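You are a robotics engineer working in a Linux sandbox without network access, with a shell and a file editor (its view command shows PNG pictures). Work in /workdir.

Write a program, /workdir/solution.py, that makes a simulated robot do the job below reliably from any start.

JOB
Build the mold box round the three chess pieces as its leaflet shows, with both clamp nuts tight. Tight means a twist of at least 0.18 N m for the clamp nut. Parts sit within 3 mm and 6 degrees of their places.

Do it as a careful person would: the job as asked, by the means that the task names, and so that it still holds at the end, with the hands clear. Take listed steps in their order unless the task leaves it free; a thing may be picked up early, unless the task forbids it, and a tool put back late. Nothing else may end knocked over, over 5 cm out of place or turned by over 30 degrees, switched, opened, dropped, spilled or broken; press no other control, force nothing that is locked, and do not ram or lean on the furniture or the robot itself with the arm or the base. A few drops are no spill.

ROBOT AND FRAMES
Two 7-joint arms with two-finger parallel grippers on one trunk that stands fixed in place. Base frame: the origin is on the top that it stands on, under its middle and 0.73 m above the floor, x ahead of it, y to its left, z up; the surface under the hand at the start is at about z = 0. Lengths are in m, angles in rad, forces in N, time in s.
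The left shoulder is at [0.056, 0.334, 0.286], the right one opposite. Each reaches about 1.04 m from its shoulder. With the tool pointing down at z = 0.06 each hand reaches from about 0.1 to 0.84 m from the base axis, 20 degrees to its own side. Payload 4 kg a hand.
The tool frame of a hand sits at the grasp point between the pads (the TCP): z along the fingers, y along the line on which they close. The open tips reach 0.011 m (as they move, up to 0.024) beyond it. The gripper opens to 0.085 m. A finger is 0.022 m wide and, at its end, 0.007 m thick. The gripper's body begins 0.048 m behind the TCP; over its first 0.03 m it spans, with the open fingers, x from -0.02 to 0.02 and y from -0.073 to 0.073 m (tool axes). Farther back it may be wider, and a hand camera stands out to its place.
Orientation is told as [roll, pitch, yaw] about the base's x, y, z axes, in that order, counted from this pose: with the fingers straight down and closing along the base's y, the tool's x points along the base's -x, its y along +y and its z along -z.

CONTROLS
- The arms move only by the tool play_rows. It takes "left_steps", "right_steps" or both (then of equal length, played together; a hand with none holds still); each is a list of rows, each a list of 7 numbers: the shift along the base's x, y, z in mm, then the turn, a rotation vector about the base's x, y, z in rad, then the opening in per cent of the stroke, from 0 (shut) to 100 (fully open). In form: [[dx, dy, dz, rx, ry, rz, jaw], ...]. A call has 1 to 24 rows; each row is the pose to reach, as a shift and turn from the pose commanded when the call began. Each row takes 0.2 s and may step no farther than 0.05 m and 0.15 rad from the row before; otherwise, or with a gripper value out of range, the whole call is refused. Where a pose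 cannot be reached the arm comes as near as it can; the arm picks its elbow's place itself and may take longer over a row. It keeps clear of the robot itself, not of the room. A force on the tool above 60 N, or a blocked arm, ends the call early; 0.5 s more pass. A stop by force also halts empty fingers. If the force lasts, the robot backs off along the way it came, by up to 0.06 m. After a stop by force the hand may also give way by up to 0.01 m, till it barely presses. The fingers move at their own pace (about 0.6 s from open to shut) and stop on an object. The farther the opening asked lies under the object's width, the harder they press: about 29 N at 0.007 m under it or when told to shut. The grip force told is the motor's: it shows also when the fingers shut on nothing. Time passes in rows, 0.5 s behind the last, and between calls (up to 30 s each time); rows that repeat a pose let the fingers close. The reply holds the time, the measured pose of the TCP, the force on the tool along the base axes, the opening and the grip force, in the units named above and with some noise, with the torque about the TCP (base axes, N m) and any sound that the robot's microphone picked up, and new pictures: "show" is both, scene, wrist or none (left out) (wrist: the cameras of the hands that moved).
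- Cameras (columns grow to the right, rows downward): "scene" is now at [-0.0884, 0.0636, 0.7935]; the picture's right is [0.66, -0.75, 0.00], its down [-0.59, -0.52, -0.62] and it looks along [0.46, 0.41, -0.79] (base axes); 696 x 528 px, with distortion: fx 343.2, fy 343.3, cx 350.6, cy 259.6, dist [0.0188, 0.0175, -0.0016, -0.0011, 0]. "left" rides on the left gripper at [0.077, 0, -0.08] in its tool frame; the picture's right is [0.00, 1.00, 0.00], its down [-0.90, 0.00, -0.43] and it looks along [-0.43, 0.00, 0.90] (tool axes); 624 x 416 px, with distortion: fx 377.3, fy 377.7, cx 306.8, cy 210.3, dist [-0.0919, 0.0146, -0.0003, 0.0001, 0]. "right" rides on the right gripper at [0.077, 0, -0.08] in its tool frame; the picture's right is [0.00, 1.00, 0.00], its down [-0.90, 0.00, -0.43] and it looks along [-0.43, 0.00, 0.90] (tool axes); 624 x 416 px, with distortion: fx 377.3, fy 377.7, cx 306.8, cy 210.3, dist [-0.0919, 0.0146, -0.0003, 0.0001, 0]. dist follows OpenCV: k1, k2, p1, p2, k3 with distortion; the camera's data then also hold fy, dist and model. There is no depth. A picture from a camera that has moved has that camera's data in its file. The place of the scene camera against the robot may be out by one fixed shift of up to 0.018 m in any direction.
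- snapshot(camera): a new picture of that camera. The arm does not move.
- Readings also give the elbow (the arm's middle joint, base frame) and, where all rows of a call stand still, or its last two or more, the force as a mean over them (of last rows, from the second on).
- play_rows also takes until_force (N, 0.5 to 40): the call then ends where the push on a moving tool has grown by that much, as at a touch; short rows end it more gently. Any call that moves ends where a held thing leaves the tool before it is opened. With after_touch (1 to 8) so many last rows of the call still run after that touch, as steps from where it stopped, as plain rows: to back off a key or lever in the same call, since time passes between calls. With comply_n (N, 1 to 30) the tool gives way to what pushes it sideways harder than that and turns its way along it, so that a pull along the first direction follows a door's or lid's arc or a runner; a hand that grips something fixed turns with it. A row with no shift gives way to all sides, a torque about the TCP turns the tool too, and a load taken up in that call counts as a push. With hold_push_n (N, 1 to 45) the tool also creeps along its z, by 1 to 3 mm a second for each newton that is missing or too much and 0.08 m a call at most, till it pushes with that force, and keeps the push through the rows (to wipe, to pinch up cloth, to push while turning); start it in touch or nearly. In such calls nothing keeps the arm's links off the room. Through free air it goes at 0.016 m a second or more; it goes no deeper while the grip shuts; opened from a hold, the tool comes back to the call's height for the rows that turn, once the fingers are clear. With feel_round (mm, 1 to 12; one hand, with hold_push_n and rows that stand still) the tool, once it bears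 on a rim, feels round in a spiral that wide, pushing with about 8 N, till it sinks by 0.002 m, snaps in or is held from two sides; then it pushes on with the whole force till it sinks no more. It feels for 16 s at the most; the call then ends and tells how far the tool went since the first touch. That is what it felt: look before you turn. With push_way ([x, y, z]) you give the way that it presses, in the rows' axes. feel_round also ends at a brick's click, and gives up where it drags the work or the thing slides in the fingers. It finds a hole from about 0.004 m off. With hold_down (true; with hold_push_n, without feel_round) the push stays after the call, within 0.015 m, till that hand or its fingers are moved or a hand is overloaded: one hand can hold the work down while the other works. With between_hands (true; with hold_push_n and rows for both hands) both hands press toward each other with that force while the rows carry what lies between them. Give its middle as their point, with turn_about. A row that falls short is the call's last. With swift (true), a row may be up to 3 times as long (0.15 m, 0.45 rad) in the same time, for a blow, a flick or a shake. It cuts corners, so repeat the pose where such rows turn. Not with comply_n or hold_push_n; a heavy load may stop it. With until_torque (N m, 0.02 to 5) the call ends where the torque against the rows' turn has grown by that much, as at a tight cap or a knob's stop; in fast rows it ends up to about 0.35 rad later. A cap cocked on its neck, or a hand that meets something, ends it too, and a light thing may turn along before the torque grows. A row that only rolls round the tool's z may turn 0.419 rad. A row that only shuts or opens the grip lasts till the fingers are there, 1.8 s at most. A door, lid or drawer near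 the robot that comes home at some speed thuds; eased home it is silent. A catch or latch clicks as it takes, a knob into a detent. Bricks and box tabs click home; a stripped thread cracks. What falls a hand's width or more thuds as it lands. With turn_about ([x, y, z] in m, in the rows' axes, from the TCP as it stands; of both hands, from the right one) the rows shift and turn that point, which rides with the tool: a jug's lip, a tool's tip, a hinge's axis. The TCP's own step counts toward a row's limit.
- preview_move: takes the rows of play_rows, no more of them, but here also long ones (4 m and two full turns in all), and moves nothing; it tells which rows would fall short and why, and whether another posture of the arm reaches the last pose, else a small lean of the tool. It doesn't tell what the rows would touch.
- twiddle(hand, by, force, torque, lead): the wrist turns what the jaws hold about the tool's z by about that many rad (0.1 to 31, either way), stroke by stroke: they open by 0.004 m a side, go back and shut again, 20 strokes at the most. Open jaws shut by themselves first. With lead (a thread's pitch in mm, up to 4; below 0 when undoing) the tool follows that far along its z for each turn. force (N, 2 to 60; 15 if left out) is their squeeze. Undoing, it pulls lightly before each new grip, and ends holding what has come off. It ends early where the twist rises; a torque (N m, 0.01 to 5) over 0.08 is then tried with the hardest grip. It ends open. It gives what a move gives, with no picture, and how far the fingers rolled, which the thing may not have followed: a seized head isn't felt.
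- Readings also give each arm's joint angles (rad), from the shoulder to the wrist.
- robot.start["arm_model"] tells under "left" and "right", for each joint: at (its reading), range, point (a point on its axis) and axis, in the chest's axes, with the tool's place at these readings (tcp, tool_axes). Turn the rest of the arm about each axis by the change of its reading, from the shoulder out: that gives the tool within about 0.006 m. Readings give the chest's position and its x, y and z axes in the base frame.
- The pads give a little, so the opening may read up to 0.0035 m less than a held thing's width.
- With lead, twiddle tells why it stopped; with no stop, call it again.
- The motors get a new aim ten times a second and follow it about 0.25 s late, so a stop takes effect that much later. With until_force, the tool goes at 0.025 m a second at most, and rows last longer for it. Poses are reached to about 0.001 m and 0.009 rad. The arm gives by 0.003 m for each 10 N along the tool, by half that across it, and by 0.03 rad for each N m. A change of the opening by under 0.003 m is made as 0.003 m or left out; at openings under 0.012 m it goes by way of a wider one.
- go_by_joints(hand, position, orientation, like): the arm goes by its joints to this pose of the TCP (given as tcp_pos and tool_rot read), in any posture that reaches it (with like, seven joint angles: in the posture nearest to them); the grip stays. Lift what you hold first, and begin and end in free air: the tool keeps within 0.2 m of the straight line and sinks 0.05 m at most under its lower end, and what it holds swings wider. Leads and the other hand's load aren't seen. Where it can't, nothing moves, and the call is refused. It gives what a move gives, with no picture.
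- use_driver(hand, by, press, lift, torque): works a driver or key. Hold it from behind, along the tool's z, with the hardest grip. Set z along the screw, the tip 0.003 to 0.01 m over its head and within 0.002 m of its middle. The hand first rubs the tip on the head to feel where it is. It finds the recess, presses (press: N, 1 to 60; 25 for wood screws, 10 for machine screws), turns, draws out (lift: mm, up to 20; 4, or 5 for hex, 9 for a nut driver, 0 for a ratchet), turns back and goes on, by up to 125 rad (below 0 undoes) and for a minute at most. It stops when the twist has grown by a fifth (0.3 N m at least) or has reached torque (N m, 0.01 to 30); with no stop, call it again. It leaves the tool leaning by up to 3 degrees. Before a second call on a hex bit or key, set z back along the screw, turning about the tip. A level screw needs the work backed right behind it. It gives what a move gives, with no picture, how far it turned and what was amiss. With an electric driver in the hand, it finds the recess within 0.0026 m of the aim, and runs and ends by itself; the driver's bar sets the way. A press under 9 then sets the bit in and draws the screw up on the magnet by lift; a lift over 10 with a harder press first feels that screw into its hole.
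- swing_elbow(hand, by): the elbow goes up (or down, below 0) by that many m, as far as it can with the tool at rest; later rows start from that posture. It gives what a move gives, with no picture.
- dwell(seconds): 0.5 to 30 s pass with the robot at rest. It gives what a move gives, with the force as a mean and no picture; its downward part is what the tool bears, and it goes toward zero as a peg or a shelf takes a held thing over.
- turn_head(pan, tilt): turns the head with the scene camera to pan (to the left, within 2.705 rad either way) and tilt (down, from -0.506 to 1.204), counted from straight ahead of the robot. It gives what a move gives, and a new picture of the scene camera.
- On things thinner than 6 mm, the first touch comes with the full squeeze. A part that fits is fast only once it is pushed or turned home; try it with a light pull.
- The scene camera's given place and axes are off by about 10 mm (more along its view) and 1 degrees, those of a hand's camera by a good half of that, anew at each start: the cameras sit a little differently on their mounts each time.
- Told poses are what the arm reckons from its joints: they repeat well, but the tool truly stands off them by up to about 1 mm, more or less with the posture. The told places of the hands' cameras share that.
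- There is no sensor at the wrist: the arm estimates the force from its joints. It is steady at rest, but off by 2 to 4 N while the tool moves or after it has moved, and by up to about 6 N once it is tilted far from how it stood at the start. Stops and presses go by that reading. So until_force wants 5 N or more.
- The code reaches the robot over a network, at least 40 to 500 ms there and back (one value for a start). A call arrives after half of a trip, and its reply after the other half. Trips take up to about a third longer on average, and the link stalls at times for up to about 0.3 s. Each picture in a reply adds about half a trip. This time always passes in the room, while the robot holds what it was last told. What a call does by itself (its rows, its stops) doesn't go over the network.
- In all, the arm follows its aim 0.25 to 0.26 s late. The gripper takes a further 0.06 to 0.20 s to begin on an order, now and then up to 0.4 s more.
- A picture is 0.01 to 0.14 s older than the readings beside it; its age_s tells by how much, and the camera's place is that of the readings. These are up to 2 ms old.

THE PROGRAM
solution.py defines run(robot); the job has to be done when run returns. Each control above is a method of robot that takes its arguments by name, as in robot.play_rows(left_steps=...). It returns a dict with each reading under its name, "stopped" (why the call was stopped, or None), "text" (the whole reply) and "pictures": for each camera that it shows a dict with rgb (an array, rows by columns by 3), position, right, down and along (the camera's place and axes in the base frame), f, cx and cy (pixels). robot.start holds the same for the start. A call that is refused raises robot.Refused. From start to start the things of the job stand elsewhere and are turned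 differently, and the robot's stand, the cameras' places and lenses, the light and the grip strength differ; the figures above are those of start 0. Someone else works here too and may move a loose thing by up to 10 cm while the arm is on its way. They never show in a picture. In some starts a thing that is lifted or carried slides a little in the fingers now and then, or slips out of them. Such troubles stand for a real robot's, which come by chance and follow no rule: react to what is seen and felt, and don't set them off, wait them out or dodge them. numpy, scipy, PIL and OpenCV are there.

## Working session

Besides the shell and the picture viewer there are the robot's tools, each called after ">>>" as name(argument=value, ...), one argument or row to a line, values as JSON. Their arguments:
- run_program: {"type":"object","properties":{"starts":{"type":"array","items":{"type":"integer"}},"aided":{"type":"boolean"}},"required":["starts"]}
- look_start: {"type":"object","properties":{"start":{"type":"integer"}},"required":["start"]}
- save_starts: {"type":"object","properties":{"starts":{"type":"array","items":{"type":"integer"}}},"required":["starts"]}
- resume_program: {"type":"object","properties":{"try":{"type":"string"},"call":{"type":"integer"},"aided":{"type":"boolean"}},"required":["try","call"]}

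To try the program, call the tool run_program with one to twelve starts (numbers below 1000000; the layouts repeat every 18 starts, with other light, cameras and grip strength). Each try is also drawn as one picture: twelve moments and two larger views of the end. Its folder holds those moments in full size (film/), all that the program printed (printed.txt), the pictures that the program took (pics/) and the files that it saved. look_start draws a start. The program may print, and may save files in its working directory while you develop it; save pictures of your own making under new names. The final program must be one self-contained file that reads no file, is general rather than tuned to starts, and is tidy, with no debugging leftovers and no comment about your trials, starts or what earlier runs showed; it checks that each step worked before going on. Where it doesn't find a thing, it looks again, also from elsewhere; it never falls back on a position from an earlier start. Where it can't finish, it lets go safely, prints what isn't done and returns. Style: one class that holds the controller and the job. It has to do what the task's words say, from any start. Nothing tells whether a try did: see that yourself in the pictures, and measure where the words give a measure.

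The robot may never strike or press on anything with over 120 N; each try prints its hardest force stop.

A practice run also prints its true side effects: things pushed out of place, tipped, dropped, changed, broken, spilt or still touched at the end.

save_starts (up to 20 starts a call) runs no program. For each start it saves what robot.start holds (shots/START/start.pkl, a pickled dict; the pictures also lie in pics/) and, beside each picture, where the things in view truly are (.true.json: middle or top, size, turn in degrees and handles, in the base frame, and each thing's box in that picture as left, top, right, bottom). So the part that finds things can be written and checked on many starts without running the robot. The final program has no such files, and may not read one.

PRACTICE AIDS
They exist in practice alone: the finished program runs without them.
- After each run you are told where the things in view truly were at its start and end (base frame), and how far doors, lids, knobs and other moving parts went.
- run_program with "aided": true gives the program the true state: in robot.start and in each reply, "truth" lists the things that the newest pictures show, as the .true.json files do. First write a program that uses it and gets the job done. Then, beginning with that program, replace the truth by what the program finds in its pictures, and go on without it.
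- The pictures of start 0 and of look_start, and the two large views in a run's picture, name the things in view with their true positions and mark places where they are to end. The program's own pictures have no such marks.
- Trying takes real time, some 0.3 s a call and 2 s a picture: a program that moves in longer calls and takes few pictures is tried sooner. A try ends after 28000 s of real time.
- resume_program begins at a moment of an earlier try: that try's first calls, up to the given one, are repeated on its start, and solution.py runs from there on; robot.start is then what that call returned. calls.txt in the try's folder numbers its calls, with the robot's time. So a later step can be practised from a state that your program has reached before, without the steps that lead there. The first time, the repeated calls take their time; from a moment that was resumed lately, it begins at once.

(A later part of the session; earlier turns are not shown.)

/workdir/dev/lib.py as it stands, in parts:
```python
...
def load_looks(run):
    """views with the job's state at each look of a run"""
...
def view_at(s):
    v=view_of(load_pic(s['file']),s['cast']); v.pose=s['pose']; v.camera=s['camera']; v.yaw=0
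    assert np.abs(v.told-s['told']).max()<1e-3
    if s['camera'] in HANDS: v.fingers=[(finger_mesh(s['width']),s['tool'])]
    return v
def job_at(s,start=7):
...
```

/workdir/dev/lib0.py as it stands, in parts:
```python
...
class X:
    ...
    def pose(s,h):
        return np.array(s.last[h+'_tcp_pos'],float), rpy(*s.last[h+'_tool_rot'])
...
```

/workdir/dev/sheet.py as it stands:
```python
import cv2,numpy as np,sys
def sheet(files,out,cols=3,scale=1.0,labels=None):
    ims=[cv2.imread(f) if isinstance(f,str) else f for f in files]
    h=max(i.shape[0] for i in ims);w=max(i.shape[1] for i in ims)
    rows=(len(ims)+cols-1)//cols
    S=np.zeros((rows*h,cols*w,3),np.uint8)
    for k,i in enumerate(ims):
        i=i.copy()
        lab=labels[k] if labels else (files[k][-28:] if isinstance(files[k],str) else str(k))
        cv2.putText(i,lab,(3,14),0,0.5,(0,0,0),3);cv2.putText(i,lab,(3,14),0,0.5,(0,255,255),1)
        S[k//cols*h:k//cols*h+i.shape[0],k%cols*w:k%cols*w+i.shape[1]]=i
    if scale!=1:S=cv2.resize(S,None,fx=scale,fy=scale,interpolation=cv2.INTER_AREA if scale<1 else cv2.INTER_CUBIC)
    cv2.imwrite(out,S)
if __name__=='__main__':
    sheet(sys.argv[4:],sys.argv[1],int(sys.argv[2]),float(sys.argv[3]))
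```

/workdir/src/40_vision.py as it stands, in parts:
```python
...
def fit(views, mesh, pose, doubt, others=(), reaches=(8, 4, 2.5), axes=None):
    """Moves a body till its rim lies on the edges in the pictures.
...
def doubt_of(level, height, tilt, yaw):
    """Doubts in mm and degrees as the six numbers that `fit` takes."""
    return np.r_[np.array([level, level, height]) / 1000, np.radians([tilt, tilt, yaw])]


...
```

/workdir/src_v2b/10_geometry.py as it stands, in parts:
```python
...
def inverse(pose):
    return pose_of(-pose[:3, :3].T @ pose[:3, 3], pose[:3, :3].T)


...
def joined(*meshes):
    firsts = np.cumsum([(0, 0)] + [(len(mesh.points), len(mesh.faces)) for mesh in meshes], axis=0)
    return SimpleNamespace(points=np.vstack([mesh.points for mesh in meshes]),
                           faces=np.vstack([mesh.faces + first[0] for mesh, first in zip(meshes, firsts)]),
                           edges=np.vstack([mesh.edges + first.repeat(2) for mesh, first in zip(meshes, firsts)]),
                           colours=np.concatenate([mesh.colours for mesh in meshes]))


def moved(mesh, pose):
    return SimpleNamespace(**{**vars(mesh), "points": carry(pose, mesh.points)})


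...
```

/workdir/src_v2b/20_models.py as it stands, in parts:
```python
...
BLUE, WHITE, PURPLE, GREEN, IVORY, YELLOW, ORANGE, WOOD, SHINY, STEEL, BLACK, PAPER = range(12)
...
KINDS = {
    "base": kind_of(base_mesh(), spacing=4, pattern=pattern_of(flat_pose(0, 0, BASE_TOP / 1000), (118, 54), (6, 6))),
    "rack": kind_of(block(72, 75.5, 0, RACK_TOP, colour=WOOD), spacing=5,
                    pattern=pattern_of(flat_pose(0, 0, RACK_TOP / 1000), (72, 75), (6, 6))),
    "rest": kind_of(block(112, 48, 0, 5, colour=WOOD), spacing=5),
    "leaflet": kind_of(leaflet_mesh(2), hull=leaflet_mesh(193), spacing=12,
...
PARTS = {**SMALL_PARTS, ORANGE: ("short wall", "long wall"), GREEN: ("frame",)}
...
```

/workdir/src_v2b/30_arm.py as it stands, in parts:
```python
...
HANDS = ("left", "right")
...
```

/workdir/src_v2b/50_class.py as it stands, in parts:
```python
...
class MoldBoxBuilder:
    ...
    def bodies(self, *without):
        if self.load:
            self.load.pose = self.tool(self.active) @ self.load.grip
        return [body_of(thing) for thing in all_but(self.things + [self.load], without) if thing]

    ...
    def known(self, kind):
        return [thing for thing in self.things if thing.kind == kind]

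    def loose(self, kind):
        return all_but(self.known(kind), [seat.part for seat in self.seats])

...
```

View /workdir/v/a.jpg

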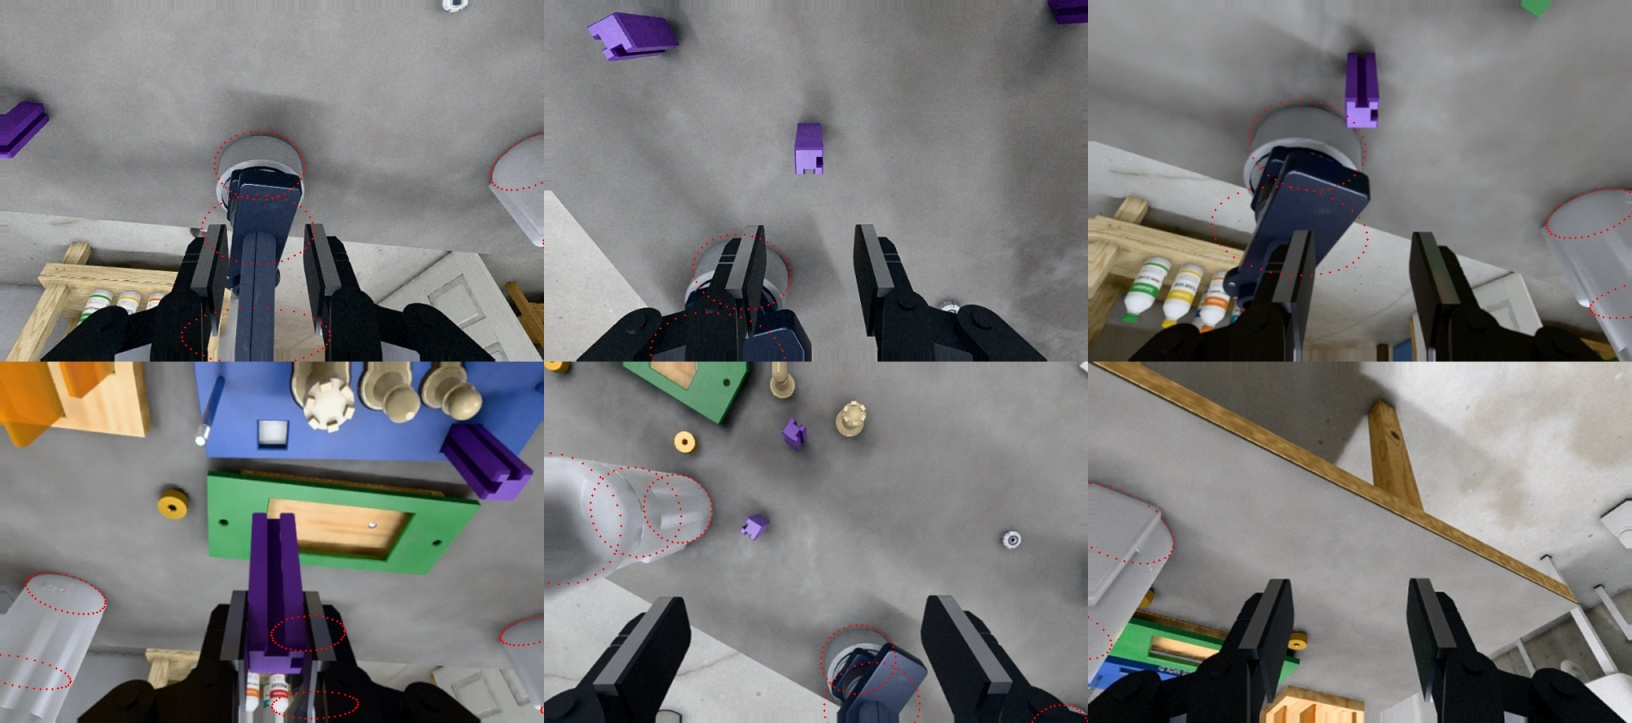

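View /workdir/runs/017_start31/film/07_462s.png

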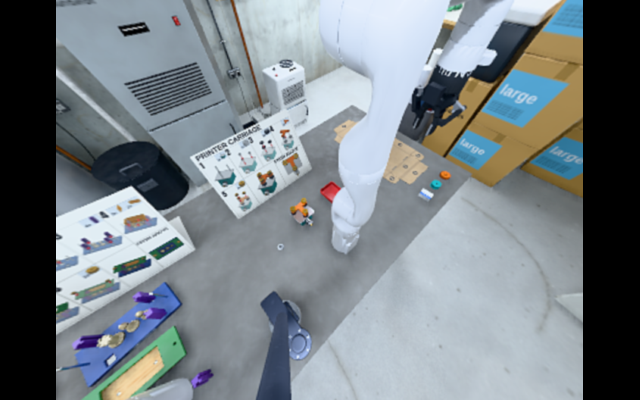

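```bash
cd /workdir && cat > dev/t34.py <<'E'
exec(open('/workdir/dev/lib.py').read())
# rack: truth from the walls' first true places
res=[]
for run in sorted(glob.glob('/workdir/runs/017*')):
    name=run.split('/')[-1]; L=load_looks(name); st=int(name.split('start')[1])
    first=next((s['truth'] for s in L if sum('wall' in t['name'] for t in s['truth'])==4),None)
    true=np.mean([t['centre'] for t in first if 'wall' in t['name']],axis=0)
    out=[]; init=None
    for s in L:
        racks=[t for t in s['things'] if t['kind']=='rack']
        if not racks or s['camera'] not in HANDS or s['load']: continue
        if init is None: init=racks[0]['pose']; print(name,'survey err',((init[:3,3]-true)@init[:3,:3]*1000)[:2].round(1))
        if np.linalg.norm(s['tool'][:2,3]-true[:2])>0.09 or s['tool'][2,3]>0.2 or s['tool'][2,3]<0.13 or s['n']>520: continue
        J=job_at(s,st); v=view_at(s); rack=J.known('rack')[0]
        walls=[w for n in PARTS[ORANGE] for w in J.loose(n) if not w.astray]
        if not walls: continue
        for w in walls: w.pose=init@inverse(rack.pose)@w.pose
        rack.pose=init
        a=fit([v],KINDS['rack'].mesh,init,doubt_of(1,0.4,0.1,0.15),J.bodies(rack))
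        mesh=joined(KINDS['rack'].mesh,*(moved(KINDS[w.kind].mesh,inverse(init)@w.pose) for w in walls))
        b=fit([v],mesh,init,doubt_of(1,0.4,0.1,0.15),J.bodies(rack,*walls))
        mesh=joined(*(moved(KINDS[w.kind].mesh,inverse(init)@w.pose) for w in walls))
        c=fit([v],mesh,init,doubt_of(1,0.4,0.1,0.15),J.bodies(*walls))
        f=lambda r:f"{((r.pose[:3,3]-true)@init[:3,:3]*1000)[:2].round(1)} s{r.support:.2f} f{r.firmness:.2f} n{r.count}"
        print('  ',s['n'],len(walls),f(a),'|',f(b),'|',f(c))
E
python3 dev/t34.py 2>&1 | cut -c1-150 | awk '/survey/{print; k=0; next} k++<4'
```

```text
017_start16 survey err [1.  0.8]
   254 4 [1.7 1.6] s0.96 f0.88 n445 | [1.4 1.5] s0.87 f0.82 n538 | [0.9 1.5] s0.81 f0.78 n510
   272 3 [ 1.9 -1.9] s0.77 f0.78 n563 | [1.4 1.3] s0.74 f0.68 n600 | [0.6 1.6] s0.77 f0.42 n488
   290 2 [1.6 1.2] s0.96 f0.88 n454 | [1.3 1.3] s0.92 f0.87 n599 | [0.6 1. ] s0.84 f0.41 n507
   305 1 [1.5 0.1] s0.88 f0.74 n424 | [1.5 0.1] s0.86 f0.80 n523 | [0.7 1.1] s0.99 f0.98 n134
017_start17 survey err [ 0.1 -1.4]
   182 4 [-0.9 -0.7] s0.90 f0.91 n451 | [-0.8 -1.2] s0.71 f0.68 n525 | [ 0.8 -1.2] s0.77 f0.59 n473
   199 3 [-0.3 -1.5] s0.95 f0.92 n411 | [-0.4 -1.2] s0.80 f0.76 n525 | [ 0.6 -1.5] s0.87 f0.87 n500
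   217 2 [-1.1 -0.7] s0.93 f0.82 n538 | [ 0.1 -0.4] s0.61 f0.26 n665 | [ 0.1 -1.1] s0.76 f0.60 n480
   235 1 [-0.7  0.4] s0.90 f0.89 n536 | [-1.1 -0.8] s0.90 f0.90 n631 | [ 1.3 -1. ] s0.92 f0.94 n293
017_start19 survey err [-0.  -0.4]
017_start20 survey err [ 0.3 -2.7]
   446 4 [0.9 0.4] s0.58 f0.48 n488 | [ 0.8 -0.9] s0.68 f0.48 n454 | [ 0.2 -1. ] s0.87 f0.59 n432
   463 3 [0.9 0.6] s0.93 f0.92 n433 | [ 0.8 -1.4] s0.53 f0.36 n532 | [ 0.  -1.4] s0.82 f0.79 n494
   481 2 [0.7 0.8] s0.89 f0.85 n548 | [0.3 0.3] s0.57 f0.43 n668 | [-0.4 -0.8] s0.93 f0.86 n370
   498 1 [1.  0.6] s0.97 f0.97 n569 | [ 1.  -0.2] s0.62 f0.49 n755 | [ 1.  -0.9] s0.91 f0.83 n178
017_start21 survey err [-0.1 -4.4]
   212 4 [ 0.4 -4.5] s0.75 f0.57 n477 | [ 0.3 -0.3] s0.83 f0.81 n552 | [-0.1 -0.4] s0.81 f0.77 n493
   223 3 [0.1 0.1] s0.86 f0.86 n363 | [-0.6 -0.1] s0.75 f0.38 n436 | [-0.7 -0.2] s0.95 f0.77 n442
   226 3 [ 0.  -0.8] s0.89 f0.85 n410 | [ 0.8 -0.2] s0.80 f0.63 n446 | [0.2 0.1] s0.89 f0.65 n366
   228 3 [-0.1 -1.7] s0.83 f0.74 n445 | [ 0.  -1.2] s0.89 f0.84 n472 | [ 0.2 -0.8] s0.94 f0.91 n404
017_start23 survey err [-1.7  1.9]
   187 4 [-0.1 -1.3] s0.87 f0.90 n447 | [-1.2 -1.4] s0.72 f0.38 n507 | [-1.2 -1.1] s0.92 f0.83 n466
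   204 3 [ 0.  -0.1] s0.80 f0.63 n445 | [ 0.1 -1. ] s0.83 f0.79 n568 | [-1.2 -1.1] s0.91 f0.61 n429
   221 2 [-0.6  0.9] s0.82 f0.69 n454 | [-0.4 -1.3] s0.76 f0.76 n601 | [-1.9 -1.2] s0.79 f0.43 n499
   238 1 [-0.1 -1.1] s0.85 f0.83 n593 | [-0.2 -1.1] s0.80 f0.69 n663 | [-1.5 -1.4] s0.97 f0.80 n181
017_start24 survey err [0.4 0.7]
   195 4 [ 0.7 -0.5] s0.93 f0.93 n475 | [1.2 0.1] s0.71 f0.73 n543 | [0.4 0.2] s0.86 f0.70 n436
   212 3 [ 0.7 -0.1] s0.92 f0.92 n422 | [ 1.  -0.5] s0.79 f0.72 n509 | [ 0.2 -0. ] s0.81 f0.63 n511
   229 2 [0.9 0.2] s0.91 f0.91 n551 | [1.1 0.4] s0.69 f0.62 n677 | [0.1 1. ] s0.70 f0.37 n476
   246 1 [ 0.7 -0.3] s0.90 f0.88 n532 | [0.5 0.1] s0.88 f0.86 n754 | [1.7 0.8] s0.92 f0.92 n290
017_start27 survey err [1.5 1.7]
   244 4 [0.7 1.1] s0.92 f0.81 n439 | [0.5 0.3] s0.75 f0.74 n505 | [-0.5  0.7] s0.89 f0.73 n462
   262 3 [1.3 0.2] s0.88 f0.85 n568 | [1.3 0.7] s0.72 f0.65 n597 | [-0.3  1. ] s0.79 f0.52 n476
   279 2 [0.7 0.9] s0.94 f0.81 n448 | [0.4 0.8] s0.71 f0.60 n600 | [-1.4  0.7] s0.82 f0.40 n496
   297 1 [1.4 0.4] s0.95 f0.91 n594 | [1.6 0.8] s0.78 f0.64 n769 | [0.9 1.2] s0.78 f0.77 n304
017_start31 survey err [-0.  -0.5]
017_start33 survey err [-1.4  1. ]
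   190 4 [0.4 0.8] s0.82 f0.62 n423 | [0.  0.2] s0.88 f0.77 n493 | [0.5 0.6] s0.95 f0.86 n446
   211 3 [-1.   0.8] s0.82 f0.77 n441 | [-1.2 -0. ] s0.84 f0.80 n504 | [-0.8 -0.2] s0.95 f0.70 n446
   228 2 [-0.7 -0.7] s0.88 f0.85 n448 | [-0.5 -0.7] s0.87 f0.86 n523 | [ 0.4 -0.1] s0.95 f0.90 n382
   242 1 [-0.   0.6] s0.77 f0.67 n415 | [0.  0.7] s0.85 f0.79 n513 | [-0.2  0.2] s0.96 f0.94 n123
```

```bash
cd /workdir && grep -h "stopped twiddle" runs/0[12]*/printed.txt | sed -E 's/.*stopped twiddle //; s/\[.*//; s/[0-9.-]+/N/g' | sort | uniq -c | sort -rn | head; cat dev/nutF.py | head -50; grep -vE "^\s*$|end$" runs/023_start5/printed.txt | cut -c1-210 | tail -22
```

```text
     39 the twist at the wrist rose to the torque asked for 
      1 the grip shut on nothing 

def run(robot):
    global _AID
    _AID = True
    J = _S.job = MoldBoxBuilder(_Robot(robot))
    seen = {}
    note = J.robot.note
    def note2(reply):
        note(reply)
        for t in reply.get("truth") or []: seen[(t["name"], tuple(np.round(t["centre"], 2)))] = t
    J.robot.note = note2
    def cal(): J.mounts = {h: np.eye(4) for h in HANDS}
    J.calibrate = cal
    for h in HANDS:
        J.set_jaws(h, 0); _log("EMPTY", h, J.readings[h + "_grip_force"]); J.set_jaws(h, STROKE)
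    J.get_bearings()
    back = {v: k for k, v in _NAMES.items()}
    for t in seen.values():
        k = back.get(t["name"])
        if k and k not in ("base", "leaflet"):
            J.things.append(thing_of(k, flat_pose(*t["centre"][:2], t["foot_top_z"][0], np.radians(t["yaw"]))))
    for name, lift in (("nut", 0.006), ("post", 0.004)):
        try:
            parts = J.known(name)
            plan = J.plan(parts, [place_of(name, J.table, p.pose) for p in parts])
            h, part = plan.hand, plan.part
            J.jaws[h] = plan.width + 0.016
            J.travel(h, J.hover_over(KINDS[name], part.pose, plan.grasp, plan.width))
            goal = shifted(part.pose @ plan.grasp, UP * lift)
            J.move(h, shifted(goal, UP * 0.006), 0.01)
            zero = []
            for k in range(4):
                J.call("play_rows", **{h + "_steps": [[0, 0, -1.5, 0, 0, 0, 100 * J.jaws[h] / STROKE]] * 2}); zero.append(J.readings[h + "_ft_force"][2])
            J.set_jaws(h, 0)
            z0, out = J.tool(h)[2, 3], []
            for k in range(16):
                J.call("play_rows", **{h + "_steps": [[0, 0, -1.5, 0, 0, 0, 0]] * 2})
                out.append((round(1000 * (z0 - J.tool(h)[2, 3]), 1), J.readings[h + "_ft_force"][2]))
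                if out[-1][1] > 42 or out[-1][0] > 7: break
            _log("SLIP", name, h, "grip", J.readings[h + "_grip_force"], "w", J.width(h), "zero", np.round(np.mean(zero), 1), "slide", np.round(np.mean([f for d, f in out if 0.8 < d < 8] or [0]), 1), out)
            J.set_jaws(h, plan.width + 0.016); J.call("play_rows", **{h + "_steps": [[0, 0, 20, 0, 0, 0, 100 * J.jaws[h] / STROKE]] * 2}); J.rise(h)
        except Exception as e:
            _log("TROUBLE", repr(e))
    print(" " * 2500 + "end")
[  1 t2 c0 w2] EMPTY left 24.8
[  3 t5 c0 w5] EMPTY right 24.0
[  6 t17 c0 w14] unwind left [-1.51 -0.09  0.08  1.58  0.01  1.65 -0.  ]
[  8 t27 c0 w22] unwind right [-1.54 -0.09  0.07  1.59  0.    1.65  0.01]
[ 11 t33 c6 w39] mounts {'left': '[0. 0. 0.] [0. 0. 0.]', 'right': '[0. 0. 0.] [0. 0. 0.]'}
[ 11 t33 c6 w39]    leaflet [486.9  71.8   0.1] [ -0.1   0.1 -93.9] False 
[ 11 t33 c6 w39]    leaflet [ 491.8 -628.9    0.1] [ -0.8   0.  -88.3] False 
[ 11 t33 c6 w39]    base [366.  46.   0.] [ 0.  0. 76.] False err [-7.  -6.  -0.5] yaw -179 tilt 0
[ 14 t49 c6 w52] travel right [0.213 0.243 0.141] [0.   0.   2.34] J [ 1.16  0.84 -0.31  1.16  0.25  1.18 -2.27]
[ 31 t72 c7 w82] SLIP nut right grip 29.7 w 0.0255 zero 2.1 slide 14.5 [(np.float64(0.0), 3.6), (np.float64(0.0), 6.9), (np.float64(0.0), 8.6), (np.float64(0.0), 11.6), (np.float64(0.0), 13.2), (np.float64(0.6)
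[ 35 t84 c8 w93] travel right [ 0.489 -0.203  0.181] [ 0.   -0.17  0.8 ] J [ 0.28  0.37  0.08  1.86 -0.18  0.78 -2.42]
[ 56 t112 c8 w130] SLIP post right grip 29.6 w 0.0201 zero 0.4 slide 28.5 [(np.float64(0.0), 4.7), (np.float64(0.0), 6.6), (np.float64(0.1), 8.7), (np.float64(-0.2), 12.6), (np.float64(-0.1), 14.6), (np.float64
```

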